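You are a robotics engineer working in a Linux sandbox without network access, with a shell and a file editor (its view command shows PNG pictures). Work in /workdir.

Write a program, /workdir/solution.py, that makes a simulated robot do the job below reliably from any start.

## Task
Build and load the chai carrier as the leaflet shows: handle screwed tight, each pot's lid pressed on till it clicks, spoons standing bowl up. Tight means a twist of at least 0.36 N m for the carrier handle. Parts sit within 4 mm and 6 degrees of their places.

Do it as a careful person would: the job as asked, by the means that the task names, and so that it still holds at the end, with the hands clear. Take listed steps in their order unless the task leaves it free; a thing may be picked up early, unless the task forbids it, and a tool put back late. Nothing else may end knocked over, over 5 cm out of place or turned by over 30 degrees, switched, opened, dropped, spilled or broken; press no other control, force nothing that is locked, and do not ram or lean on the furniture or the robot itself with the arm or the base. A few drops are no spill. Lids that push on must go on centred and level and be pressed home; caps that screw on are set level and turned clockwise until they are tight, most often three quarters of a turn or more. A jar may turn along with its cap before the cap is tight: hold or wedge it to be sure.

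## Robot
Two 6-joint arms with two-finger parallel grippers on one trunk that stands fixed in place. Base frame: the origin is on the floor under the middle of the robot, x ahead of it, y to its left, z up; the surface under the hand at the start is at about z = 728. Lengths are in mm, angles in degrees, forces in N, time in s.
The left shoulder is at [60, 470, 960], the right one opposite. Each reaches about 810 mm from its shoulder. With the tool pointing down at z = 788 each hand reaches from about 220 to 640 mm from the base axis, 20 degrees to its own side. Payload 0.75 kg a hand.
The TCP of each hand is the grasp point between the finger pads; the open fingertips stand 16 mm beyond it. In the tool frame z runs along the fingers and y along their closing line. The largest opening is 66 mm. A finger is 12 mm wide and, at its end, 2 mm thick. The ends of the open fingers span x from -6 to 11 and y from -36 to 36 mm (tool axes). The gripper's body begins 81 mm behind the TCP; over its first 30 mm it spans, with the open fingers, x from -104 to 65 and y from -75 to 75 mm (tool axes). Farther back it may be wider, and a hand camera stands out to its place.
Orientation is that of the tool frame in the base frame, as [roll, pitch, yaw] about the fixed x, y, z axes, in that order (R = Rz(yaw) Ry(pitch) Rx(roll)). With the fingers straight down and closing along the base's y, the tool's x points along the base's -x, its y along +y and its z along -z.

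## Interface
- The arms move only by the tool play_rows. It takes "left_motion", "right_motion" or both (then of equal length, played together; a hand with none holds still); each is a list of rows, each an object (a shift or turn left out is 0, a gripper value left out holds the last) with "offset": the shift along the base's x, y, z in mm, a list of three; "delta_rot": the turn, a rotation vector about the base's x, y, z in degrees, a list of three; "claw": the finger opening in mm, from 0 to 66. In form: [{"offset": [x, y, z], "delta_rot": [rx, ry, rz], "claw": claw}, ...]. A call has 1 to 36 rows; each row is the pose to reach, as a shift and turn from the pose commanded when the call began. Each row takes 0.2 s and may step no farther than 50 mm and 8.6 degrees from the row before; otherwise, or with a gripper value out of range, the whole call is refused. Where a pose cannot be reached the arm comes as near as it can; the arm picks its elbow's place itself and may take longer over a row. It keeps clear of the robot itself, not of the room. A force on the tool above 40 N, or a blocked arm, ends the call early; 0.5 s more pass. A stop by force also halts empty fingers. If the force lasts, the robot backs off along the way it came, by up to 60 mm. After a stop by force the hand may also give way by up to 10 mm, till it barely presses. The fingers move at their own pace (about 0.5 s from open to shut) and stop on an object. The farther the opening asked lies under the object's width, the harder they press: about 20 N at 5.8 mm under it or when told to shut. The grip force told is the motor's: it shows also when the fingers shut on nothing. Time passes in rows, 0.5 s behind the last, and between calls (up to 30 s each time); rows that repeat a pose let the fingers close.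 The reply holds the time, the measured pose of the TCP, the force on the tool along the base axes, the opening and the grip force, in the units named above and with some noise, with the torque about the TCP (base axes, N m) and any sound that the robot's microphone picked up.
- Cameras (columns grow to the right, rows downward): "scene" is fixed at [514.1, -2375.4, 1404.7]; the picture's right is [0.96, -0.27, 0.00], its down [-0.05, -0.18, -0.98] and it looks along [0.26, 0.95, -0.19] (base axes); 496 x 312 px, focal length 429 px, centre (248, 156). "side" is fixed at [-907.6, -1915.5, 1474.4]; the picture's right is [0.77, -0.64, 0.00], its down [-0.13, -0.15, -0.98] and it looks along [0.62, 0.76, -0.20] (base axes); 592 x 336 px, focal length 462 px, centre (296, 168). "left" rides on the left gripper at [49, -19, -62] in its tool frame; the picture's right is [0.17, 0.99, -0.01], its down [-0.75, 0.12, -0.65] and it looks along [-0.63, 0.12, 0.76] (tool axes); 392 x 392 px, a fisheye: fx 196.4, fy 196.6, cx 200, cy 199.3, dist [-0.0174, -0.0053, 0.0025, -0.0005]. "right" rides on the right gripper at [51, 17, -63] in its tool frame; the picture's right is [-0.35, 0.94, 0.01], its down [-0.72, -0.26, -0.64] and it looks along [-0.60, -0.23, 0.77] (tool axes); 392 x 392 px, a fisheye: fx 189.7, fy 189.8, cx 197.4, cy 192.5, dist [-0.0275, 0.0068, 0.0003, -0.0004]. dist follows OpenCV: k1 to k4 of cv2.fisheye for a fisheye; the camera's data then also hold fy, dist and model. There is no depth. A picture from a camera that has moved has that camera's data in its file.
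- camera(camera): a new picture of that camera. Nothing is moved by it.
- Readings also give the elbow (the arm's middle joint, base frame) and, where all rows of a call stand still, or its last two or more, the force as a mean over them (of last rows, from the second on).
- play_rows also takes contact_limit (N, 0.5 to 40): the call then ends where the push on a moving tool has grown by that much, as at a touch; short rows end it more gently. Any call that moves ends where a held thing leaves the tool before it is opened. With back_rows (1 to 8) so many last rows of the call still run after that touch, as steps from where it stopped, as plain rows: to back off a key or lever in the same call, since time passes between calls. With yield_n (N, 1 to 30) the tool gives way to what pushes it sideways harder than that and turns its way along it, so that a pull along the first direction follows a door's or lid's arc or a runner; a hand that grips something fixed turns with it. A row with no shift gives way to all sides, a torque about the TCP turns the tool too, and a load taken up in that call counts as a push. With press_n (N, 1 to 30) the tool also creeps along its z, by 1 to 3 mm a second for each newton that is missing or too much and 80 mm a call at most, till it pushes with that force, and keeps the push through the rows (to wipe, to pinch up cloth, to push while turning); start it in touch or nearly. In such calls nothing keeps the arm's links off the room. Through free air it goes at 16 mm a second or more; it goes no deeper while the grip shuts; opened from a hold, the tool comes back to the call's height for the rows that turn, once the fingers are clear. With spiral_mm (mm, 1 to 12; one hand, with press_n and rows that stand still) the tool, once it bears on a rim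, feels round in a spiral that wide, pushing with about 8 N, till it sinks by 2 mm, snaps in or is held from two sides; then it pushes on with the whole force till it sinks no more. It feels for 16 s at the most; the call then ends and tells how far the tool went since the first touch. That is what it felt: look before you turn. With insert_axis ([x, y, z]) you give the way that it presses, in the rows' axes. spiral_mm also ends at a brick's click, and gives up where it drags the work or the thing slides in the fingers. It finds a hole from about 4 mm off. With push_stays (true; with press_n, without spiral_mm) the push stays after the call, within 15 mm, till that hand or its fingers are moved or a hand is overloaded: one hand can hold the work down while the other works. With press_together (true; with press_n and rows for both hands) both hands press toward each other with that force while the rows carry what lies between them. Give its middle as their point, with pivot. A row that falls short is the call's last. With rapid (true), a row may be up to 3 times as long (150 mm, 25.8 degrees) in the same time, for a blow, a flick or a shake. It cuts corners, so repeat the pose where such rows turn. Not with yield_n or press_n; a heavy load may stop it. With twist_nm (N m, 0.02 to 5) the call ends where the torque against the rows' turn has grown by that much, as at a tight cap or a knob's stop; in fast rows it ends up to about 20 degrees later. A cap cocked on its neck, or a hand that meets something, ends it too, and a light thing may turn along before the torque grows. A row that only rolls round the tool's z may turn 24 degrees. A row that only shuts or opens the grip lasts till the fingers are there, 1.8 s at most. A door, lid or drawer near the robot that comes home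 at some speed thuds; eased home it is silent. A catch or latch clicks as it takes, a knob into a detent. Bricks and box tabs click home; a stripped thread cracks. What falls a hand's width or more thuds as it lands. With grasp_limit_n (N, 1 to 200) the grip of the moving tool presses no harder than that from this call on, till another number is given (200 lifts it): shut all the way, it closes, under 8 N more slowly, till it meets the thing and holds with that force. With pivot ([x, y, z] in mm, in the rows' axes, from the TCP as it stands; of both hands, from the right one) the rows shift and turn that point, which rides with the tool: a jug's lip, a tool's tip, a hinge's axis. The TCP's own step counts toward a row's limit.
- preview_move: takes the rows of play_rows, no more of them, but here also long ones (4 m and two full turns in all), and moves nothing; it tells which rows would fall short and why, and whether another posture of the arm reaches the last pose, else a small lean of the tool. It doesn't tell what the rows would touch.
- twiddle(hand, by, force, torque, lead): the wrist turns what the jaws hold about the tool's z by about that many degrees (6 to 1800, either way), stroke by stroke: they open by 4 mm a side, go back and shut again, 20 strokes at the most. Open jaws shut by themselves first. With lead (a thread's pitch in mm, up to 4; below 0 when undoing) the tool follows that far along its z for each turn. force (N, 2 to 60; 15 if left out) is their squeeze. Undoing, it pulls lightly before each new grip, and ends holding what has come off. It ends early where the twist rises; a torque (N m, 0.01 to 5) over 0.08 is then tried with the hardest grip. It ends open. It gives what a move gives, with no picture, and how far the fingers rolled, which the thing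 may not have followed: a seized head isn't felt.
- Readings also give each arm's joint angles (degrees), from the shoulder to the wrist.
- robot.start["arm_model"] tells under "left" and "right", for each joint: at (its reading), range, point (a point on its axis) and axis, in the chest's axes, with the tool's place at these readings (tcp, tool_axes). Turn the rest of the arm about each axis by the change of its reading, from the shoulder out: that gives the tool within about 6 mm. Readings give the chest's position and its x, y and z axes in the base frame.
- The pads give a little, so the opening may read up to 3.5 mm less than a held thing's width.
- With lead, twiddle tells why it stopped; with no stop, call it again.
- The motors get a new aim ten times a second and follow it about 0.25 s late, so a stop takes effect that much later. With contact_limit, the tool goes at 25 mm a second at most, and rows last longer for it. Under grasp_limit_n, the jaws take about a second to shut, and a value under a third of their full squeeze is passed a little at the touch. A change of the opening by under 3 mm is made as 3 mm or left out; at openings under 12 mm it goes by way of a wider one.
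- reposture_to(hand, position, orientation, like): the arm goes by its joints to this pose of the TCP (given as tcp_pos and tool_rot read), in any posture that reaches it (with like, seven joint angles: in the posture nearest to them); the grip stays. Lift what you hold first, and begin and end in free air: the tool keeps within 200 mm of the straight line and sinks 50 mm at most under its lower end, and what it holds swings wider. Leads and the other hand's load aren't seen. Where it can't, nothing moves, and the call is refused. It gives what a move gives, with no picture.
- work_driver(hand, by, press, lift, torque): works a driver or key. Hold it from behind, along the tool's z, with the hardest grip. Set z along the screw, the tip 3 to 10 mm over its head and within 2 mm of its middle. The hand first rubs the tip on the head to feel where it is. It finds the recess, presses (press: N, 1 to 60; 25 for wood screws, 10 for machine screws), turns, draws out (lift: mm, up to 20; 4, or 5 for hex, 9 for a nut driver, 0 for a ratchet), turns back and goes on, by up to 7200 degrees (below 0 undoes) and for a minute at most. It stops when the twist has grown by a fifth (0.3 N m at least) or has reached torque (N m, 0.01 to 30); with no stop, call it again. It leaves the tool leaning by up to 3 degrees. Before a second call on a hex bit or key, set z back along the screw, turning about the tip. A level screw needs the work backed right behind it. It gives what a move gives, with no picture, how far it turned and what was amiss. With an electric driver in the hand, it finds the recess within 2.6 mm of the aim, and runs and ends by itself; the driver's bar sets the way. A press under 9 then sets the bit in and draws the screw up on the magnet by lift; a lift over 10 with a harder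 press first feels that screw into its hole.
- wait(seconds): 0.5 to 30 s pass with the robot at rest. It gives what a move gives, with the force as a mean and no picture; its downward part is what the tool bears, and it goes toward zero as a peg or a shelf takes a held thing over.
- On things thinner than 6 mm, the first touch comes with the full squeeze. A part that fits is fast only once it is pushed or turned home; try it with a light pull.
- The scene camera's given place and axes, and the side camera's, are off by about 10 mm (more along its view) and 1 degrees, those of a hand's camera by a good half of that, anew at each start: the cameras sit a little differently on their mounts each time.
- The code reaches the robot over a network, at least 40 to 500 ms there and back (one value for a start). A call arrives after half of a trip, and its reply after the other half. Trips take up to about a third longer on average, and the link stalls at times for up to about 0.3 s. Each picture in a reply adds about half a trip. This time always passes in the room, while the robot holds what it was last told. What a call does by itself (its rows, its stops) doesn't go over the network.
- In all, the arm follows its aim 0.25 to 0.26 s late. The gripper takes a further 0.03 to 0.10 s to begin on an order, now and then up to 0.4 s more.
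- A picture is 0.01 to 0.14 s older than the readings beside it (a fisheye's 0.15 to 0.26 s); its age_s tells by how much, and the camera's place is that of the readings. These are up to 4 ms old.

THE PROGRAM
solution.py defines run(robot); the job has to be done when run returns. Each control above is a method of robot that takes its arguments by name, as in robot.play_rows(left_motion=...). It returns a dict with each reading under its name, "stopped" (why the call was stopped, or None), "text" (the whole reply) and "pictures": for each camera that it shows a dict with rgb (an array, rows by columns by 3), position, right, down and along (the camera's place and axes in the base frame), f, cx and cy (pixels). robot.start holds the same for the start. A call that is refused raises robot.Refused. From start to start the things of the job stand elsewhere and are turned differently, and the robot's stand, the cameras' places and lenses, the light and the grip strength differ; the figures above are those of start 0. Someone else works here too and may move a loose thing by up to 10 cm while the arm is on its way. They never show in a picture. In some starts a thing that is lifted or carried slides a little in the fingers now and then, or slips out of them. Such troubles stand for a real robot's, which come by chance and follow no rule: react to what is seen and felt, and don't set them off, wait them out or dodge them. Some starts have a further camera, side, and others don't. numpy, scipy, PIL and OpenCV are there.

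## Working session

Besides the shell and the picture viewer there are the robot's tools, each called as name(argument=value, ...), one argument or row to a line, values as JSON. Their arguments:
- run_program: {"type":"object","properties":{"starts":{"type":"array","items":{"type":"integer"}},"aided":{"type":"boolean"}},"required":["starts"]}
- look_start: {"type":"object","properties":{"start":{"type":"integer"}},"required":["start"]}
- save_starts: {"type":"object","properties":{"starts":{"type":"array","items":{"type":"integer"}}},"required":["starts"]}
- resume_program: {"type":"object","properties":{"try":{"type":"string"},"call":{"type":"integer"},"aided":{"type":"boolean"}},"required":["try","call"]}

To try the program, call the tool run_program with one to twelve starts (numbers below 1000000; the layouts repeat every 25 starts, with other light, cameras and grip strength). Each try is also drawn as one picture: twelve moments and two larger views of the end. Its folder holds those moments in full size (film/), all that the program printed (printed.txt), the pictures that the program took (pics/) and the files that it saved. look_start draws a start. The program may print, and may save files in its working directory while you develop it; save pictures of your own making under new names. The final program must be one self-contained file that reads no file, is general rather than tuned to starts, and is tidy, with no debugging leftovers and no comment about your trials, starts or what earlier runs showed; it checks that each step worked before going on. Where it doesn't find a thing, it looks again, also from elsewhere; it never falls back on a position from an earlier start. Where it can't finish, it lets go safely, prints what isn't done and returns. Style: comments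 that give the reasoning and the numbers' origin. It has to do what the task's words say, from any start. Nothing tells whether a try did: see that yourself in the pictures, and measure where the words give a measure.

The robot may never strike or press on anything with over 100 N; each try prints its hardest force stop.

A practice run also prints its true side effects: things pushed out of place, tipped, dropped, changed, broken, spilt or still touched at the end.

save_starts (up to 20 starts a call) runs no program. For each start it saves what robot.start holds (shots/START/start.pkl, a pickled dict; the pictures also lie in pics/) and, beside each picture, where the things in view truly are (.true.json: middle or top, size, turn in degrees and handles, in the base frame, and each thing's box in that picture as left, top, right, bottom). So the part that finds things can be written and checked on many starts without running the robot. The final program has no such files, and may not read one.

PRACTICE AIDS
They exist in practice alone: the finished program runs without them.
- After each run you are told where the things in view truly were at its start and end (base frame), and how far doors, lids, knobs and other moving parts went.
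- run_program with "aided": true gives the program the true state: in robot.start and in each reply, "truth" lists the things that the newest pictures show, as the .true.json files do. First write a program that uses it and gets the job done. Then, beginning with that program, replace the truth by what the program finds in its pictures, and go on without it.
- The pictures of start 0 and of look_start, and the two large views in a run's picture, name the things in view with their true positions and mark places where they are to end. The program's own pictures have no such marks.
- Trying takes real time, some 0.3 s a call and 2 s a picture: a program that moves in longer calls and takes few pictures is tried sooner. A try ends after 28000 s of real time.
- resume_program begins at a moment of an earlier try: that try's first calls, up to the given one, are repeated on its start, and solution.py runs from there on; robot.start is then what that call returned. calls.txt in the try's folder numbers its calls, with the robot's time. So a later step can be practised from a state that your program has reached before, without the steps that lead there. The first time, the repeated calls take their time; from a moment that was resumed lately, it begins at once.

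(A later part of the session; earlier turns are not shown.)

```bash
cd /workdir && ls && wc -l src/* && cat build.sh && cat exp/full.py
```

```text
build.sh
exp
p.sh
pics
q.sh
runs
shots
solution.py
src
src_bak_052
src_bak_060
start0
t.sh
tools
view
   142 src/10_geometry.py
   219 src/20_arm.py
   240 src/30_view.py
   187 src/35_shapes.py
   156 src/40_calib.py
   224 src/45_find.py
   236 src/50_room.py
   183 src/55_survey.py
   190 src/60_plan.py
   408 src/70_skills.py
   465 src/80_job.py
    78 src/90_run.py
    89 src/dev.py
  2817 total
#!/bin/bash
# build.sh exp/file.py -> dev build ; build.sh -> final build
cd /workdir
if [ -n "$1" ]; then cat src/[0-9]*.py src/dev.py "$@" > solution.py; else cat src/[0-9]*.py | grep -v '#DEV' > solution.py; fi
python3 -c "exec(open('solution.py').read())"
```

```bash
cd /workdir && cat src/70_skills.py
```

```text
# --------------------------------------------------------------------------------------
# Taking and placing.
# --------------------------------------------------------------------------------------
# Between flat pads a thing can slide down, or swing about the closing line. A swing that is
# tried may be off by half the step to the next; a spoon's thin tip needs the finest steps.
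# Once a spoon has slid till its bowl's neck is between the pads, it also sways toward one of them.
SLIPS = box((0, 6, 13), (0, 7, -7, 15, -15, 24, -24), [0])  # slide, swing, sway
SPOON_SLIPS = np.vstack([box([0], np.arange(-21, 22, 1.5), [0]), box((4, 8, 12, 16), (0, 2, -2), [0]),
                         box([0], np.arange(-9, 10, 3), (2, -2, 4, -4, 6, -6))])
# How many more points of the outline a wrong lean may fit by chance: most for what is seen end on.
SLIP_TOLLS = {"sleeve": 16, "lid": 10, "spoon": 10}


def pose_in_fingers(room, view, thing, guess):
    """The best Fit of a held thing. One view tells a lean poorly, and things seldom slip; so
    a slip counts only if clearly more of the outline fits with it, and less of it misses."""
    pads = view.tool @ shift([2.5, 0, 10 * (thing.kind not in ROUND)])
    slips, rarity, down, slack, reaches = SLIPS, (0.15, 0.15, 0), -Z, (4, 0.8, 4, 1.5, 5, 1.5), (6, 4, 3, 2, 2)
    if thing.kind == "handle":  # held at the very tips, it can slide only along its stem
        down, slack, reaches = -axis_of(guess)[2] * axis_of(guess), (1.5, 1, 1, 3, 8, 3), (10, 7, 5, 3, 2, 2)
    if thing.kind == "spoon":  # only its tip tells a slip; from steep fingers, a slide looks like a slight swing
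        slips, rarity = SPOON_SLIPS if view.sees(origin(guess)) else [], (1 if lean(view.tool) < 140 else 20, 0.15, 1.5)
        slack, reaches, view = (0.7, 0.7, 0.7, 0.7, 1, 10), (3, 2, 2), copy.copy(view)
        for hole in [*apply(room.one("block").pose, BLOCK_HOLES + 30 * Z), *apply(room.one("plate").pose, SPOON_HOLES)]:
            view.clear = view.clear & 1 - view.cover(ring(hole, 4.5, 8)[:, :3], 1)  # a hole looks like that tip

    def fitted(slide, swing, sway, slack, toll):
        start = shift(slide * down) @ pads @ turn(1, swing) @ turn(0, sway) @ inv(pads) @ guess
        fit = Fit(thing.shape.outline, start, [view], slack, reaches, about=pads)
        score = (fit.share - 0.55) * fit.count  # a right pose has a share of 0.8, a wrong one 0.3
        if thing.kind == "spoon":  # its stem has to show up to the tip, and not beyond
            clearly = stands_out(view, apply(fit.pose, np.outer([3, 6, 9, 12, -7, -10, -13], Z)))[0]
            score += 30 * (clearly[:4].mean() - clearly[4:].min())
        return score - toll, fit

    fits = [fitted(0, 0, 0, (2, 0.8, 2, 0.1, 0.1, 0.1) if thing.kind in ROUND else slack, 0)]
    fits += [fitted(*slip, slack, SLIP_TOLLS.get(thing.kind, 4) + np.abs(slip) @ rarity) for slip in slips]
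    return max(fits, key=lambda pair: pair[0])[1]


def check_hold(room, arm):
    """Look how the thing sits in the fingers, and give the picture."""
    view, thing = arm.look(), arm.held
    record('prior', view.index, thing.name, view.tool @ arm.in_hand)  #DEV
    fit = pose_in_fingers(room, view, thing, view.tool @ arm.in_hand)
    note('hold', thing.name, fit.share, fit.count, untwist(inv(view.tool) @ fit.pose @ inv(arm.in_hand)), arm.width)  #DEV
    if fit.share > 0.4 and thing.kind != "rest":  # that one may sag: the table will right it
        arm.in_hand = inv(view.tool) @ fit.pose
    thing.pose = view.tool @ arm.in_hand
    record('hold', view.index, thing.name, thing.pose)  #DEV
    return view


def look_closely(room, arm, thing):
    """Make sure that a thing is where it is thought to be, and measure it anew."""
    views, slack, about = [arm.look()], None, None
    if thing.stands_in_hole:  # the block shows its place better than the thin spoon does
        block = room.one("block")
        found = refit(block, views, room.resting())
        if found.merit > 1:
            for standing in [spoon for spoon in room.loose("spoon") if spoon.stands_in_hole] + [block]:
                standing.pose = found.pose @ inv(block.pose) @ standing.pose
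        slack, about = (0.3, 0.3, 0.3, 1.2, 1.2, 8), apply(thing.pose, 20 * Z)
    if thing.toppled and thing.kind in ROUND:  # seen end on, it hardly shows how it is turned
        slack = (8, 8, 1, 0.5, 0.5, 1.5)
    plain = Thing(thing.kind, thing.pose)  # of any colour, since it may be in the hand's shadow
    found = refit(plain, views, room.resting(thing), slack, about)
    if found.merit < 1.4 and not thing.stands_in_hole:
        found = refit_widely(plain, views, room.resting(thing))
    note('seen', thing.name, found.merit, untwist(shift(-thing.middle) @ found.pose @ inv(thing.pose) @ shift(thing.middle)))  #DEV
    record('seen', views[0].index, thing.name, found.pose)  #DEV
    if found.merit < 1:
        raise Trouble(f"the {thing.name} is not where it should be")
    thing.pose = found.pose


def get_ready(room, plan):
    room.in_work = plan.thing
    if plan.cost == np.inf:
        room.reserve = max(room.reserve - 1.75, -1)  # next time, less room will do
        raise Trouble(f"no hand can get at the {plan.thing.name}")
    if not plan.arm.partner.held:
        room.park(plan.arm.partner)
    plan.arm.grip(plan.opening)


def reach_for(arm, thing, goal):
    """The last stretch of the open fingers' way to a grip."""
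    arm.settle(goal @ shift(-36 * Z), within=1.5)
    arm.move(goal, step=8)
    arm.settle(goal, within=1.2, tries=2)
    note('at', untwist(inv(goal) @ arm.pose))  #DEV
    if norm(origin(arm.pose) - origin(goal)) > 7:
        raise Trouble(f"the fingers met something on their way to the {thing.name}")


def grasp(room, plan):
    """Go to a thing, look once more, and close the fingers on it."""
    get_ready(room, plan)
    thing, arm, grip = plan.thing, plan.arm, plan.grip
    note('PLAN', thing.name, arm.side, plan.final, plan.cost, 180 - lean(thing.pose @ grip), 180 - lean(plan.target @ grip), origin(grip), origin(plan.target))  #DEV
    room.travel(arm, arm.solve(thing.pose @ grip @ shift(-BACK * Z))[0])
    look_closely(room, arm, thing)
    reach_for(arm, thing, thing.pose @ grip)
    # Tips that snap shut just short of a glass's middle shoot it away; so they feel for its 56 mm first.
    if plan.by_tips and arm.grip(49, grasp_limit_n=6) < 52:
        raise Trouble("the fingers' tips slide off the glass")
    if plan.by_tips: note('gentle', *feel(arm))  #DEV
    width = arm.grip(0, grasp_limit_n=12 if plan.by_tips else 200)
    note('width', width, untwist(inv(thing.pose @ grip) @ arm.pose))  #DEV
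    if not max(plan.width - 5.5, 1.5) < width < plan.width + 5:
        raise Trouble(f"the fingers closed to {width} mm on the {thing.name}")
    arm.held, arm.held_width, arm.in_hand = thing, width, inv(arm.pose) @ thing.pose
    arm.taken_from, arm.taken_at = thing.pose, arm.pose
    arm.in_hand[1, 3] = inv(plan.grip)[1, 3]  # the fingers have centred it


def pushing(arm, force):
    """The change of the motors' aims that makes the hand push with a force."""
    slope = slopes_of(lambda q: origin(arm.true_pose(q)), arm.q)[1]
    return np.degrees(np.degrees(force @ slope) / 1000 / JOINT_STIFFNESS)


def enter(arm, rim):
    """Lower what is held through the pose at which it meets the rim of its seat. Where it
    lands on the rim, feel round in widening circles with a light push till it sinks. Not so
    with a spoon: its tip would stick, and it would only swing in the fingers."""
    radii = {"spoon": (), "lid": (1.2, 2.2, 3.2)}.get(arm.held.kind, (1.0, 1.8, 2.6, 3.5, 4.5))
    arm.settle(shift(3.5 * Z) @ rim, within=0.6, tries=2)
    note('near', origin(arm.pose) - origin(rim), *feel(arm)[:1])  #DEV
    if radii or (origin(arm.pose) - origin(rim))[2] < 6.5:  # a spoon that has landed already is not pushed on
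        arm.settle(shift(3.5 * Z) @ rim, within=0.6, tries=3)
        note('over', origin(arm.pose) - origin(rim))  #DEV
        arm.move(shift(-6.5 * Z) @ rim, step=2.5)
    for radius in (*radii, None):
        off = origin(arm.pose) - origin(rim)
        note('enter', radius, off, *feel(arm)[:1])  #DEV
        if off[2] < -3.8 or radius is None:
            break
        spots = np.vstack([radius * heading(np.arange(0, 361, 40) + 100 * radius), 0 * Z])
        arm.follow(arm.solve(shift(spots + off[2] * Z) @ rim)[0], effort=pushing(arm, -4 * Z))
    if off[2] > 0:  # it met the rim early, so it hangs that much lower than was thought
        arm.in_hand = inv(arm.pose) @ shift(-(off[2] + 1) * Z) @ arm.pose @ arm.in_hand
    elif off[2] > -3.8 and not radii:  # a tip that lands late is nearer along the camera's line of sight
        sight = unit(origin(arm.mount) - origin(arm.in_hand))
        arm.in_hand = shift(-(off[2] + 0.2) * sight / max(arm.pose[2, :3] @ sight, 0.5)) @ arm.in_hand
    # A spoon goes in freely, when the force reads 6 N at most. With more, it has given way in the fingers.
    return off[2] < -3.8 and (bool(radii) or arm.reply[arm.side + "_wrist_force"][2] < 12)


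def lower(arm, goal, beyond=3.0):
    """Go down till what is held rests, a little at a time so that nothing is forced. Gives
    how far above the goal the hand has stopped."""
    height = (origin(arm.pose) - origin(goal))[2]
    for aim in np.linspace(height, -beyond, int(abs(height) / 15) + 2)[1:]:
        arm.move(shift(aim * Z) @ goal, step=5)
        height = (origin(arm.pose) - origin(goal))[2]
        if height > aim + 6:
            break
    return height


def centre(arm, goal):
    """A glass or pot has up to 3 mm of play in its hole. Where the hand has strayed in setting
    it down, ease it up and set it down again, aiming off by as much."""
    aim = 0 * Z
    for _ in range(4):
        off = origin(arm.pose) - origin(goal)
        if norm(off[:2]) < 1:
            break
        aim = aim - 0.7 * off * [1, 1, 0]
        arm.move(shift(aim + (off[2] + 4) * Z) @ goal)
        arm.move(shift(aim + min(off[2] - 1.5, -1) * Z) @ goal, step=3)


# A spoon is let go once its tip is 5 mm into the socket, since the hand has no room lower down.
SPOON_SEAT, SPOON_SLIDE = 6.0, 8.0
THREAD_START = PLATE_SEAT + 5  # the handle drops this far onto the stud before it has to be turned
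# How far above its seat a part meets the rim of the hole, the stud, or the pot.
ENTRY = {"glass": PLATE_SEAT - TRAY_FLOOR, "pot": PLATE_SEAT - TRAY_FLOOR, "spoon": PLATE_SEAT - SPOON_SEAT - SPOON_SLIDE,
         "sleeve": STUD_TOP - TRAY_FLOOR, "handle": STUD_TOP - THREAD_START, "lid": 8}


def best_place(room, arm, targets, obstacles=None):
    """Which of the targets suits the way that the thing is held."""
    hold = copy.copy(GRIPS[arm.held.kind])
    hold.poses, hold.widths = inv(arm.in_hand)[None], np.array([arm.width])
    hold.openings = np.minimum(hold.widths + 12, WIDE_OPEN)
    costs = rate(room, arm, arm.held, hold, targets, room.obstacles() if obstacles is None else obstacles)[:, 0]
    if costs.min(initial=np.inf) == np.inf:
        raise Trouble(f"the {arm.held.name} cannot be placed as it is held")
    return targets[costs.argmin()]


def hover(room, arm, seats):
    """Bring what is held over its seat, and look at both till nothing is left to correct.
    Gives the seat, turned as suits the hand."""
    base, kind, seen = room.one("base"), arm.held.kind, False
    above = (ENTRY[kind] + (30 if kind == "spoon" else 14)) * Z  # its tip has to show clear of the hole
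    aside = 0 * Z
    for _ in range(5):
        seat = inv(base.pose) @ best_place(room, arm, base.pose @ seats)
        seats = seats[axis_of(seats, 0) @ axis_of(seat, 0) > 0.8]
        room.travel(arm, arm.solve(base.pose @ shift(aside + above) @ seat @ inv(arm.in_hand))[0])
        view = check_hold(room, arm)
        seen |= locate_carrier(room, [view], origin(seat) + ENTRY[kind] * Z)
        record('carrier', view.index, room.top_of_carrier().name, room.top_of_carrier().pose)  #DEV
        left = untwist(inv(base.pose @ shift(above) @ seat) @ arm.held.pose)
        if seen and norm(left[:3]) < 8 and norm(left[3:]) < 5:
            return seat
        if aside.any() and not seen:
            raise Trouble("the carrier is not where it was")
        aside = 35 * Z * (not seen)  # from higher up it hides less of the carrier
    raise Trouble(f"the {arm.held.name} does not keep still in the fingers")


def release(arm, wider=12):
    """Open a little and draw the fingers back, as far as the arm can."""
    if arm.held:
        arm.let_go()
    arm.grip(arm.width + wider)
    for back in (BACK, BACK * 0.7, BACK * 0.4):
        path = arm.straight(arm.pose @ shift(-back * Z), step=10)
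        if path:
            arm.follow(path)
            break


def pick(room, plan):
    grasp(room, plan)
    plan.arm.move(shift(STROKE[plan.thing.kind] * Z) @ plan.arm.pose, step=10)
    check_hold(room, plan.arm)


# Where the hand aims at each try at a hole: twice where it is seen, then round about that.
# A spoon's tip has under 1 mm of play and cannot feel round, so it gets a finer pattern.
ROUND_ABOUT = np.array([0, 120, 240, 60, 180, 300])
AIMS = [0 * Z, 0 * Z, *(2.0 * heading(ROUND_ABOUT))]
SPOON_AIMS = [0 * Z] * 3 + [*(1.2 * heading(ROUND_ABOUT)), *(2.3 * heading(ROUND_ABOUT + 30))]


def put_down(room, arm, target):
    """Set what is held on the table, or a spoon back into its block."""
    thing = arm.held
    depth = 30 * (thing.kind == "spoon" and lean(target) < 20)
    for aim in SPOON_AIMS if depth else AIMS[:1]:
        room.travel(arm, arm.solve(shift((depth + 20) * Z) @ target @ inv(arm.in_hand))[0])
        check_hold(room, arm)
        goal = shift(aim) @ target @ inv(arm.in_hand)
        down = (not depth or enter(arm, shift(depth * Z) @ goal)) and lower(arm, goal) < (12 if thing.kind == "rest" else 7)
        note('put', origin(arm.pose) - origin(goal))  #DEV
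        if down:
            release(arm)
            thing.pose = target
            return look_closely(room, arm, thing)
        arm.move(shift(20 * Z) @ arm.pose, step=10)
    raise Trouble(f"something is in the way of the {thing.name}")


def make_room(room, thing, targets):
    """A plan that moves the loose part which keeps the hands from a thing, or None."""
    others = [other for other in room.things if other.kind in ROUND and other.seat is None and other is not thing]
    for other in sorted(others, key=lambda other: norm(other.middle - thing.middle))[:4]:
        room.things.remove(other)
        freed, obstacles = Plan(room, thing, targets, relay=True), room.obstacles()
        room.things.append(other)
        if freed.cost == np.inf:
            continue
        # It goes neither into that hand's way again, nor into the way that the carrier will slide.
        taken = np.vstack([obstacles, rod(thing.middle, apply(thing.pose @ freed.grip, -HAND * Z), 80, 20),
                           rod(room.centre, origin(room.one("base").pose), 180, 20)])
        plan = Plan(room, other, (free_spots(room, other, taken)[:, None] @ ANY_TURN[::2]).reshape(-1, 4, 4))
        if plan.cost < np.inf:
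            plan.final = False
            return plan


def draw_near(room, glass):
    """A plan that brings a glass in from the limit of the reach, just far enough for a proper grip."""
    arm = room.nearest_arm(glass.middle)
    far, way = combos((50, 90, 130), (0, 20, -20, 40, -40))
    spots = shift(-far[:, None] * heading(arm.outward(glass.middle) + way)) @ glass.pose
    spots = spots[clearance(spots, glass.shape.pieces, room.obstacles([glass])) > 10][:4]
    plan = Plan(room, glass, (spots[:, None] @ ANY_TURN).reshape(-1, 4, 4), [arm], grips=TIP_GRIPS)
    plan.final = False
    return plan


def fetch(room, thing, seats):
    """Take a part in a grip that suits one of the seats; if need be, by way of other spots, or
    after moving another. Gives the arm that holds it."""
    for _ in range(5):
        targets = room.one("base").pose @ seats
        plan = Plan(room, thing, targets, relay=True)
        if plan.cost == np.inf:
            plan = make_room(room, thing, targets) or plan
        if not plan.can_take and thing.kind == "glass" and not thing.toppled:
            plan = draw_near(room, thing)
        if plan.final:
            pick(room, plan)
            return plan.arm
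        if plan.thing.stands_in_hole:
            spin = inv(thing.pose) @ plan.target
            grasp(room, plan)
            plan.arm.move(thing.pose @ spin @ inv(plan.arm.in_hand))
            release(plan.arm)
        else:
            pick(room, plan)
            put_down(room, plan.arm, plan.target)
    raise Trouble(f"no grip on the {thing.name} leads to its place")


def choose(room, name, targets):
    """Of like parts that suit the targets about equally, one from the right: the glasses'
    holes that are left for later are hard to reach from there. What cannot be got at waits
    till its neighbours are gone."""
    loose = room.loose(name)
    if not loose:
        raise Trouble(f"no loose {name} is to be seen")
    if len(loose) == 1:
        return loose[0]
    plans = [Plan(room, thing, targets) for thing in loose]
    return min(plans, key=lambda plan: (not plan.can_take, min(plan.cost, 9) + plan.thing.middle[1] / 200)).thing


def seated_at(room, name, spot):
    return [thing for thing in room.all(name) if thing.seat is not None and norm(origin(thing.seat) - spot) < 10]


def insert(room, name, spot):
    """Fetch a part and lower it into its seat at a spot of the carrier."""
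    if seated_at(room, name, spot):
        return
    slide = SPOON_SLIDE * Z * (name == "spoon")
    seats = shift(spot + slide) @ ANY_TURN
    thing = choose(room, name, room.one("base").pose @ seats)
    arm = fetch(room, thing, seats)
    for aim in SPOON_AIMS if name == "spoon" else AIMS:
        seat = hover(room, arm, seats)
        goal = shift(aim) @ room.one("base").pose @ seat @ inv(arm.in_hand)
        rim = shift(ENTRY[thing.kind] * Z) @ goal
        arm.heard = ""
        home = enter(arm, rim)
        if home and thing.kind == "lid":
            press_on(arm)
        elif home:
            beyond = 0.5 if thing.kind == "spoon" else 3
            home = lower(arm, goal, beyond) < max(4, 0.2 * ENTRY[thing.kind])
        if home and thing.kind == "handle":  # beside the stud it sinks even deeper, or tips the plate
            thing.pose = arm.pose @ arm.in_hand
            home = (origin(arm.pose) - origin(goal))[2] > -4.5 and locate_carrier(room, [arm.look()])
        if home and thing.kind in ("glass", "pot", "lid"):
            centre(arm, goal)
        note('down', home, origin(arm.pose) - origin(goal), rel(thing.kind, spot))  #DEV
        if home:
            thing.seat = shift(-slide) @ seat
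            release(arm)
            return inspect(room, thing, [arm.look()])
        arm.move(shift(14 * Z) @ rim, step=8)
    raise Trouble(f"the {thing.name} does not go into its place")


def press_on(arm):
    """Press a lid ever harder till it snaps home, which takes 25 N at most."""
    def snapped():
        return "snap" in arm.heard or "click" in arm.heard

    start = arm.pose
    for force in range(6, 43, 4):  # the joints' friction takes up part of it
        note('press', force, origin(arm.pose) - origin(start), *feel(arm)[:2])  #DEV
        if snapped() or arm.reply[arm.side + "_wrist_force"][2] > 33:  # the robot stops at 40
            break
        arm.follow([arm.q], effort=pushing(arm, -force * Z))
    arm.guess_command()  # ease off outright: a hard push may have reset the command unannounced
    arm.fix_command()
    note('eased', origin(arm.pose) - origin(start), *feel(arm)[:2])  #DEV
    if not snapped():
        arm.move(shift(25 * Z) @ start, step=8)
        raise Trouble(f"the {arm.held.name} does not click home")


def spoon_shows(room, spoon, views):
    """How clearly a spoon is seen to stand in its hole: about 1.2 if it does, 0.4 if not."""
    foot = origin(spoon.pose)
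    return spoon_at(foot, views, room.resting(spoon)).merit * np.max(stems(views, patch(foot, 3), room.table))


def inspect(room, thing, views):
    """Make sure that a part which was felt to go home also sits in its seat, within the
    task's 4 mm and 6 degrees. One that is seen out of it, or is not seen from elsewhere
    either, counts as loose again."""
    locate_carrier(room, views, origin(thing.seat))
    thing.pose = room.one("base").pose @ thing.seat
    seated = refit(thing, views, room.resting(), (0.5, 0.5, 0.5, 0.3, 0.3, 10), reaches=(3, 2))
    found = refit(thing, views, room.resting(), (5, 5, 5, 4, 4, 10))
    note('INSPECT', thing.name, seated.merit, found.merit, found.in_view, found.middle - thing.middle, lean(found.pose), rel(thing.kind, origin(thing.seat)))  #DEV
    record('seen', views[0].index, thing.name, found.pose)  #DEV
    astray = found.merit > max(1.4, 2 * seated.merit) and (norm(found.middle - thing.middle) > 4 or lean(found.pose) > 6)
    if thing.kind == "spoon":  # it topples unless it is in its hole, so it only has to show
        note('spoon shows', spoon_shows(room, thing, views))  #DEV
        astray = spoon_shows(room, thing, views) < 0.55 and spoon_shows(room, thing, look_round(room, thing.middle)) < 0.6
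    elif thing.kind != "lid" and max(found.merit, seated.merit) < 1.1:  # a lid's click is proof enough
        astray = refit_widely(thing, look_round(room, thing.middle), room.resting()).merit < 1
    if astray:
        thing.pose, thing.seat = found.pose, None
        raise Trouble(f"the {thing.name} does not sit in its place")
```

```bash
cd /workdir && cat src/55_survey.py src/45_find.py
```

```text
# --------------------------------------------------------------------------------------
# Keeping track of the things.
# --------------------------------------------------------------------------------------
# What the job needs, the easiest to tell first, since each rules out its spot for the rest.
STOCK = {"plate": 1, "base": 1, "glass": 6, "block": 1, "green lid": 1, "white lid": 1,
         "green pot": 1, "white pot": 1, "handle": 1, "sleeve": 1, "spoon": 2}
CROSSWISE = np.arange(-135, -45, 1.2)  # the turns of what is laid out along the table
# Spots that each arm looks at on its side: ahead of the plate's rest and to the side of it,
# the least tilt of the hand, and how far it swings round from its straight way there.
SURVEY = [(170, 70, 25, 0), (300, 200, 25, -35), (350, 250, 30, 0), (320, 280, 25, 35), (300, 370, 20, 0),
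          (150, 370, 10, 0), (160, 240, 15, 0), (10, 230, 5, 0), (0, 360, 5, 0)]


def survey(room, swing=0):
    """Pictures of the whole working area."""
    views = []
    for arm, sign in ((room.arms[-1], -1), (room.arms[0], 1)):
        for ahead, aside, tilt, more in SURVEY:
            views += room.look_at(arm, room.on_table([ahead], [aside * sign])[0], swing + more * sign, tilt)
    return views


def region(room, ahead=(-200, 520), aside=(-620, 500)):
    """A grid that covers a part of the table, or all of it."""
    corners = room.on_table(ahead, aside)
    return level_grid(*np.c_[corners.min(0), corners.max(0)][:2])


def map_clutter(room, views):
    """What has no part in the job: two leaflets at the back, and to the right two bowls,
    beyond which stands a tiffin frame some 230 mm tall."""
    def around(kind, ahead, aside, count, yaws=None):
        sides = ConvexHull(room.on_table(ahead, aside)[:, :2]).equations
        found = [Thing(kind, pose) for score, pose in
                 guesses(kind, RESTS[kind][0], views, region(room, ahead, aside), room.table, 30, yaws) if score > 0.15]
        return [thing for thing in found if np.all(sides @ np.r_[thing.middle[:2], 1] < 0)][:count]

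    bowls = around("bowl", (-50, 480), (-720, -340), 2)
    room.things += bowls + around("leaflet", (310, 520), (-250, 250), 1, room.facing + CROSSWISE) \
        + around("leaflet", (180, 600), (-850, -450), 1, room.facing + CROSSWISE)
    beyond = apply(turn(2, room.facing), box((-60, 0, 60), [-130], (0, 60, 120, 180)))
    room.fixtures += [spheres(bowl.middle + beyond, 45) for bowl in bowls]


def take_stock(room, views, grid, ways=1):
    """Search the views for whatever is missing. Gives the names that stay missing."""
    for name, count in room.wanted.items():
        lack = count - len(room.all(name))
        if lack and name == "spoon" and room.all("block"):
            room.things += standing_spoons(room.one("block"), views, room.table, room.resting(), lack)
            lack = (count - len(room.all(name))) * (ways > 1)
        if lack:
            room.things += search(name, views, grid, room.table, room.resting(), ways + (name == "handle"), lack,
                                  room.facing + CROSSWISE if name in ("plate", "base", "block", "rest") else None)
    return [name for name, count in room.wanted.items() if len(room.all(name)) < count]


def prepare(room):
    """Calibrate the arms and find the things, from other sides too if some are hidden."""
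    room.things, room.fixtures = [], [DECK]
    plate, views = calibrate(room)
    room.things.append(Thing("plate", plate))
    lengthwise = room.things + search("base", views, patch(room.centre, 400), room.table, room.things)
    room.facing = np.mean([wrap(bearing(axis_of(thing.pose, 1)), 180) for thing in lengthwise])
    views = survey(room)
    map_clutter(room, views)
    for swing in (35, -35, None):
        missing = take_stock(room, views, region(room))
        note('missing', missing, stock_errors(room))  #DEV
        if not missing or swing is None:
            break
        views += survey(room, swing)
    room.homes = {"base": level(room.one("base").pose, room.table)}
    room.ground = ConvexHull(np.vstack([apply(thing.pose, thing.shape.corners)[:, :2]
                                        for thing in room.things if thing.name in STOCK])).equations
    room.floor = room.table


def level(pose, height):
    """The pose set level at a height."""
    return shift([*origin(pose)[:2], height]) @ turn(2, bearing(axis_of(pose, 0)))


def move_carrier(room, pose):
    room.one("base").pose = pose
    for thing in room.things:
        if thing.seat is not None:
            thing.pose = pose @ thing.seat


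def locate_carrier(room, views, spot=0 * Z):
    """Measure the carrier anew, by the ring plate once that is on. Whatever calibration has
    left over is taken up so that the given spot of the carrier comes out right."""
    base, part = room.one("base"), room.top_of_carrier()
    seat = np.eye(4) if part is base else part.seat
    best, screens = None, [thing for thing in room.things if thing is not part]
    for y, x, yaw in zip(*combos((0, -9, 9), (0, -9, 9), (0, -5, 5))):
        guess = level(base.pose, room.table) @ shift([x, y, 0]) @ turn(2, yaw)
        fit = Fit(part.shape.outline, guess @ seat, views, (8, 8, 2, 0.4, 0.4, 3), (8, 6, 4, 3, 2, 2),
                  screens, guess @ shift(spot))
        if best is None or fit.share > best.share + 0.05:
            best = fit
        if best.share > 0.62:
            break
    pose = best.pose @ inv(seat) @ shift(spot)
    note('carrier', best.share, best.count, untwist(inv(level(base.pose, room.table) @ shift(spot)) @ pose))  #DEV
    unmoved = norm(origin(pose) - apply(base.pose, spot)) < 2.5  # a glimpse is enough to tell that
    seen = best.share > 0.52 and best.count > (14 if unmoved and best.share > 0.7 else 35 if best.share > 0.8 else 50)
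    if seen:
        move_carrier(room, level(pose, origin(pose)[2]) @ shift(-spot))
    return seen


def find_carrier(room, arm=None):
    """Look at the carrier, and search round about if it has been moved."""
    base = room.one("base")
    views = look_round(room, base.middle, (0,), arm)
    if views and not locate_carrier(room, views):
        name, rise = ("base", 0) if room.top_of_carrier() is base else ("plate", PLATE_SEAT - PLATE_REST)
        views += look_round(room, base.middle, (-35, 35), arm)
        for found in search(name, views, patch(base.middle, 320), room.table + rise, [], yaws=room.facing + CROSSWISE):
            move_carrier(room, level(found.pose, room.table))


def look_round(room, spot, swings=(-35, 0, 35), arm=None):
    spot = np.r_[spot[:2], room.table + 20]
    return [view for swing in swings for view in room.look_at(arm or room.nearest_arm(spot), spot, swing, 20)]


def find_mouth(room, pot):
    """A toppled pot has the same outline either way round: look at its ends, as far as the arms get."""
    views = [view for arm in room.arms for end in pot.pose @ POT_ENDS for view in room.look_at(
        arm, pot.middle, np.clip(wrap(bearing(-axis_of(end)) - arm.outward(pot.middle)), -60, 60), 30, 150)]
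    found = refit(pot, views, room.resting())
    if found.merit > 1:
        pot.pose = found.pose
    top, bottom = (hollow(end, views) for end in pot.pose @ POT_ENDS)
    note('MOUTH', len(views), found.merit, top, bottom, axis_of(pot.pose))  #DEV
    if bottom > top:
        pot.pose = pot.pose @ POT_ENDS[1] @ inv(POT_ENDS[0])


def look_again(room, everywhere):
    """After trouble: find anew the thing that was being handled, near its last spot or else
    anywhere, standing or lying. Till then the hands keep above all that may have moved."""
    def review(things, grid, least):
        merits = {}
        for thing in things:
            near = [view for view in best_views(thing, views) if norm(view.eye - thing.middle) < 450]
            found = refit_widely(thing, near, room.resting())
            if found.in_view > 0.4 or found.merit > 1 or thing is room.in_work:  # what is out of sight is not missed
                thing.pose, merits[thing] = found.pose, found.merit
        sure = [thing for thing in room.things if merits.get(thing, least) >= least]
        room.things = list(sure)
        take_stock(room, views, grid, 2)
        for thing, merit in merits.items():  # a faint sight of it counts unless a clearer one turns up
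            like = room.all(thing.name)
            if 1 < merit < least and not any(other.takes_up(thing.middle, 15) for other in like):
                weaker = [other for other in like if other not in [*sure, *merits] and other.merit < merit + 0.1]
                if len(like) < room.wanted[thing.name]:
                    room.things.append(thing)
                elif weaker:
                    room.things[room.things.index(weaker[-1])] = thing

    thing, views = room.in_work, []
    loose = [other for other in room.resting() if other.name in room.wanted and other not in room.carrier()]
    room.floor = room.table + 110
    try:
        find_carrier(room)
        if thing in loose:
            views += look_round(room, thing.middle)
            review(room.all("block") + room.loose("spoon") if thing.kind == "spoon" else [thing],
                   patch(thing.middle, 130 + thing.shape.size), 1.4)
        if everywhere or any(len(room.all(name)) < count for name, count in room.wanted.items()):
            views += survey(room, 25 * (-1)**len(room.failed))
            review([other for other in loose if other in room.things], region(room), 1)
        for pot in [other for other in room.things if other.kind == "pot" and other.toppled]:
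            find_mouth(room, pot)
        note('looked again', stock_errors(room))  #DEV
    finally:
        room.floor = room.table


# --------------------------------------------------------------------------------------
# Finding things. Seen from anywhere, a level rim falls on the same spot of a plane at its
# own height; so the edges of all views are laid on that plane and searched for the rim.
# --------------------------------------------------------------------------------------
# The ways a thing can rest: its pose on the table, the height of the rim or contour that is
# searched for, and the turn after which it looks the same. The first is the usual way.
ON_SIDE = turn(0, 90)
RESTS = {
    "plate": [(shift(height * Z), height, 180) for height in (PLATE_REST, PIN_TOP)],
    "base": [(np.eye(4), 10, 180)],
    "sleeve": [(np.eye(4), 34, 0), (shift(11 * Z) @ ON_SIDE, 11, 180)],
    "handle": [(shift(13 * Z) @ turn(0, 91), 11, 360), (shift(3 * Z), BAR_HEIGHT + 3, 180)],
    "glass": [(np.eye(4), 85, 0), (shift(21 * Z) @ turn(0, 85), 25, 360)],
    "pot": [(np.eye(4), 70, 0), (shift(25 * Z) @ ON_SIDE, 25, 360)],
    "lid": [(np.eye(4), 11, 0)],
    "spoon": [(shift(3 * Z) @ ON_SIDE, 3, 360)],
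    "rest": [(np.eye(4), 16, 180)],
    "block": [(np.eye(4), 36, 360)],
    "bowl": [(np.eye(4), 51, 0)],
    "leaflet": [(LEANING, 2, 360)],
}
# How far a resting thing may be off: along x, y and z of the room, then about them.
STANDING, LYING = (8, 8, 0.7, 0.1, 0.1, 8), (8, 8, 3, 3, 3, 8)


def laid_flat(views, grid, height):
    """The views' edge field and their darkness against the surroundings, on a level plane.
    Near and steep views count most."""
    total, weights = 0.0, 0.03
    for view in views:
        tone, clear = view.tone_at(grid + height * Z)
        way = view.eye - grid - height * Z
        weight = np.float32(clear * way[..., 2] / 200 * (200 / norm(way))**4)[..., None]
        stretch = np.maximum(1, norm(way)**1.5 / np.abs(way[..., 2])**0.5 / view.focal[0] / CELL)
        light = tone.max(2) * clear
        dark = blur(light, 9) / (blur(clear, 9) + 1e-3) - blur(light, 2) / (blur(clear, 2) + 1e-3)
        total, weights = total + np.dstack([edge_field(tone, clear, 0.7, 0.03 / stretch), dark]) * weight, weights + weight
    return total / weights


def match(field, outline):
    """How much of a level outline lies on edges along it, with its origin at each cell."""
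    half = int(np.abs(outline[:, :2]).max() / CELL) + 4
    angle = 2 * np.radians(bearing(outline[:, 3:6]) + 90)
    span = np.arange(-half, half + 1)[:, None]
    rows, columns = (np.exp(-(span - outline[:, k] / CELL)**2) for k in (0, 1))
    return sum(cv2.filter2D(field[..., k], -1, np.float32(rows * wave(angle) @ columns.T), borderType=cv2.BORDER_CONSTANT)
               for k, wave in enumerate((np.cos, np.sin))) / (np.pi * len(outline))


def peaks(score, count):
    """The cells of the highest local maxima."""
    found = map(tuple, np.argwhere((score == ndimage.maximum_filter(score, 15)) & (score > 0.05)))
    return sorted(found, key=lambda at: -score[at])[:count]


def guesses(kind, rest, views, grid, table, count, yaws=None):
    """The likeliest poses of a thing that rests in a given way, each with its score."""
    pose, height, period = rest
    shape, field = SHAPES[kind], laid_flat(views, grid, table + height)
    pose = shift(-apply(pose, shape.middle) * [1, 1, 0]) @ pose
    outline = placed(pose, shape.outline(apply(inv(pose), [1, 1, 1e4])))
    outline = outline[np.abs(outline[:, 2] - height) < 8]
    if yaws is None:
        yaws = np.arange(0, period + 0.1, 220 / norm(outline[:, :2]).max())  # steps of 4 mm
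    best, turned = np.full(grid.shape[:2], -1.0), np.zeros(grid.shape[:2])
    for yaw in yaws:
        score = match(field, placed(turn(2, yaw), outline))
        turned, best = np.where(score > best, yaw, turned), np.maximum(score, best)
    if kind == "sleeve":  # small and black: its darkness tells more than its rim
        best = best / 2 + ndimage.maximum_filter(laid_flat(views, grid, table + height / 2)[..., 2], 3)
    return [(best[at], shift(grid[at] + table * Z) @ turn(2, turned[at]) @ pose) for at in peaks(best, count)]


def best_views(thing, views, count=4):
    """The nearest views that have most of a thing in them."""
    points = thing.spheres()[:, :3]
    worth = [view.sees(points).mean()**2 / norm(view.eye - thing.middle) for view in views]
    return [views[i] for i in np.argsort(worth)[::-1][:count] if worth[i] > 0]


def colour_fits(thing, views):
    """Whether the thing has the colour of its name. Against the camera's mean tone, green
    parts have 0.2 more green than red and blue; the sleeve is 0.25 darker, its bore 0.8."""
    def tone_of(local):
        points = apply(thing.pose, np.vstack(local))
        tones = [sample(v.tone, v.project(points))[v.sees(points)] - v.arm.grey for v in views]
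        return np.median(np.vstack(tones + [np.zeros(3)]), 0)

    tone = tone_of([piece.mean(0) + 0.7 * (piece - piece.mean(0)) for piece in thing.shape.pieces])
    green = tone @ [-0.5, 1, -0.5] > 0.12
    if thing.kind == "sleeve":  # its top may shine
        return not green and (tone.mean() < -0.15 or tone_of([34 * Z, 33 * Z, 32 * Z]).mean() < -0.6)
    return {"green": green, "white": not green and tone.mean() > -0.2}.get(thing.name.split()[0], True)


# The share of its outline that a thing shows at the least; wrong spots mostly show half that.
LEAST_SHARE = {"glass": 0.4, "pot": 0.36, "sleeve": 0.5, "handle": 0.45, "rest": 0.4}


def refit(thing, views, screens=(), slack=None, about=None, reaches=(6, 4, 3, 2)):
    """Move a copy of a thing onto the edges nearby. Its merit is over 1 if it is there."""
    found = copy.copy(thing)
    found.merit = found.in_view = 0
    views = best_views(thing, views)
    if views:
        flat = thing.toppled if thing.kind == "spoon" else lean(thing.pose) < 1 and thing.kind != "handle"
        usual = STANDING if flat else LYING
        fit = Fit(thing.shape.outline, thing.pose, views, slack or usual, reaches,
                  [screen for screen in screens if screen is not thing],
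                  shift(thing.middle if about is None else about))
        found.pose, found.in_view = fit.pose, fit.in_view
        if colour_fits(found, views):  # a glimpse of a small part proves little
            found.merit = fit.share * min(1, fit.in_view / 0.4) / LEAST_SHARE.get(thing.kind, 0.5)
    return found


def refit_widely(thing, views, screens):
    """The same from several starts, since a thin outline may catch on the wrong edge."""
    starts = list(shift(4 * heading(np.arange(0, 360, 72))) @ thing.pose)
    screens = [screen for screen in screens if screen is not thing]
    return max((refit(Thing(thing.name, pose), views, screens) for pose in [thing.pose] + starts),
               key=lambda found: found.merit)


def lying_spoon(spoon, views, screens):
    """A stem fits any thin line, and either way round; so the bowl has to fit by itself too."""
    def bowl(eye):
        outline = spoon.shape.outline(eye)
        return outline[outline[:, 2] > 87]

    tries = [refit(Thing("spoon", spoon.pose @ shift(along * Z) @ turn(1, angle) @ shift(-60 * Z)), views, screens)
             for along in (50, 60, 70) for angle in (0, 180)]
    for found in [found for found in tries if found.merit]:
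        fit = Fit(bowl, found.pose, best_views(found, views), np.ones(6), (2, 2), screens, found.pose @ shift(BOWL_MIDDLE))
        found.merit = np.sqrt(found.merit * fit.share * min(1, fit.in_view / 0.6) / 0.55)
    return max(tries, key=lambda found: found.merit)


def search(name, views, grid, table, others, ways=1, count=1, yaws=None):
    """Up to `count` things of a name, in the first so many ways of resting, that are seen
    on the grid where none of the others stands."""
    def ranked(pairs):
        """What shows in one view only counts less: it may be anything along that line of sight."""
        return sorted(pairs, key=lambda pair: -(pair[0] + 0.5) * pair[1].merit * (3 + len(best_views(pair[1], views, 2))))

    kind, tried, found = name.split()[-1], [], []
    for rest in RESTS[kind][:ways]:
        for score, pose in guesses(kind, rest, views, grid, table, count + 6 + grid.size // 40000, yaws):
            thing = Thing(name, pose)
            if not any(other.takes_up(thing.middle, 4) for other in others):
                tried.append((score, refit(thing, views, others)))
    closely = lying_spoon if kind == "spoon" else refit_widely
    tried = [(score, closely(thing, views, others)) for score, thing in ranked(tried)[:count + 4]]
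    for _, thing in tried:
        if thing.toppled:  # a round thing then has two straight sides, as much else has
            thing.merit *= min(1, thing.in_view / 0.8) / (1.4 if kind in ROUND else 1)
    tried = ranked(tried)
    record('search', name, [((s + .5) * t.merit, t) for s, t in tried])  #DEV
    for _, thing in tried:
        if thing.merit > 1 and not any(other.takes_up(thing.middle, 15) for other in found):
            found.append(thing)
    return found[:count]


POT_ENDS = np.array([shift(69.3 * Z), shift(1 * Z) @ turn(0, 180)])


def hollow(end, views):
    """Over 0 if that end of a pot is its mouth. How much darker than its rim it is and how
    uneven add up to 0.1 to 0.35 for the bottom, and to 0.45 to 1 for the mouth."""
    votes = 0.0
    for view in views:
        facing = unit(apply(inv(end), view.eye))[2]
        tone, clear = view.tone_at(apply(end, np.vstack([ring(0, radius, 24)[:, :3] for radius in (23.3, 7, 12, 17)])))
        if facing > 0.15 and clear.all():
            dark, light = np.percentile(tone[24:].mean(1), (12, 90))
            votes += facing * np.clip(np.median(tone[:24].mean(1)) + light - 2 * dark - 0.4, -0.25, 0.25)
            note('hollow', facing, np.median(tone[:24].mean(1)) + light - 2 * dark)  #DEV
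    return votes


def stands_out(view, points):
    """How clearly a thin upright rod shows at each point, from 0 to 1, and if it is in view."""
    aside = 5 * unit(np.cross(view.eye - points, Z))
    (left, a), (middle, b), (right, c) = (view.tone_at(points + k * aside) for k in (-1, 0, 1))
    return np.tanh(np.minimum(norm(middle - left), norm(middle - right)) / 0.2), a * b * c


def stems(views, grid, table):
    """How clearly such a rod stands over each cell, above the spoons' block or the plate."""
    total, weights = 0.0, 0.3
    for view in views:
        for height in table + np.array([47, 58, 69, 80]):
            clearly, seen = stands_out(view, grid + height * Z)
            weight = seen * norm((view.eye - grid)[..., :2]) * 200 / norm(view.eye - grid - height * Z)**2
            total, weights = total + weight * clearly, weights + weight
    return total / weights


def spoon_at(foot, views, screens):
    """The spoon that stands on a spot, turned any way and leaning a little."""
    tries = [refit(Thing("spoon", shift(foot) @ turn(2, yaw)), views, screens,
                   (1.5, 1.5, 0.7, 2.5, 2.5, 20), foot + 15 * Z, (4, 3, 2, 2)) for yaw in range(0, 180, 30)]
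    return max(tries, key=lambda spoon: spoon.merit)


def standing_spoons(block, views, table, others, count):
    """Up to `count` spoons: in the block's holes, or else upright somewhere near it."""
    grid = patch(origin(block.pose), 130)
    score = stems(views, grid, table)
    feet = [*apply(block.pose, BLOCK_HOLES)] + [grid[at] + (table + 6) * Z for at in peaks(score, 3)]
    found = []
    for i, foot in enumerate(feet):
        if not any(norm(foot - other) < 15 for other in feet[:i]) \
                and not any(other.takes_up(foot, 12) for other in others if other is not block):
            spoon = spoon_at(foot, views, others)
            rank = spoon.merit * score[norm((grid - foot)[..., :2]) < 5].max() + 0.1 * (i < 2)
            note('spoon', apply(inv(block.pose), foot), spoon.merit, rank)  #DEV
            if spoon.merit > (1 if i < 2 else 1.15):  # away from the holes, any upright edge might pass for one
                found.append((rank, spoon))
    return [spoon for _, spoon in sorted(found, key=lambda pair: -pair[0])][:count]
```

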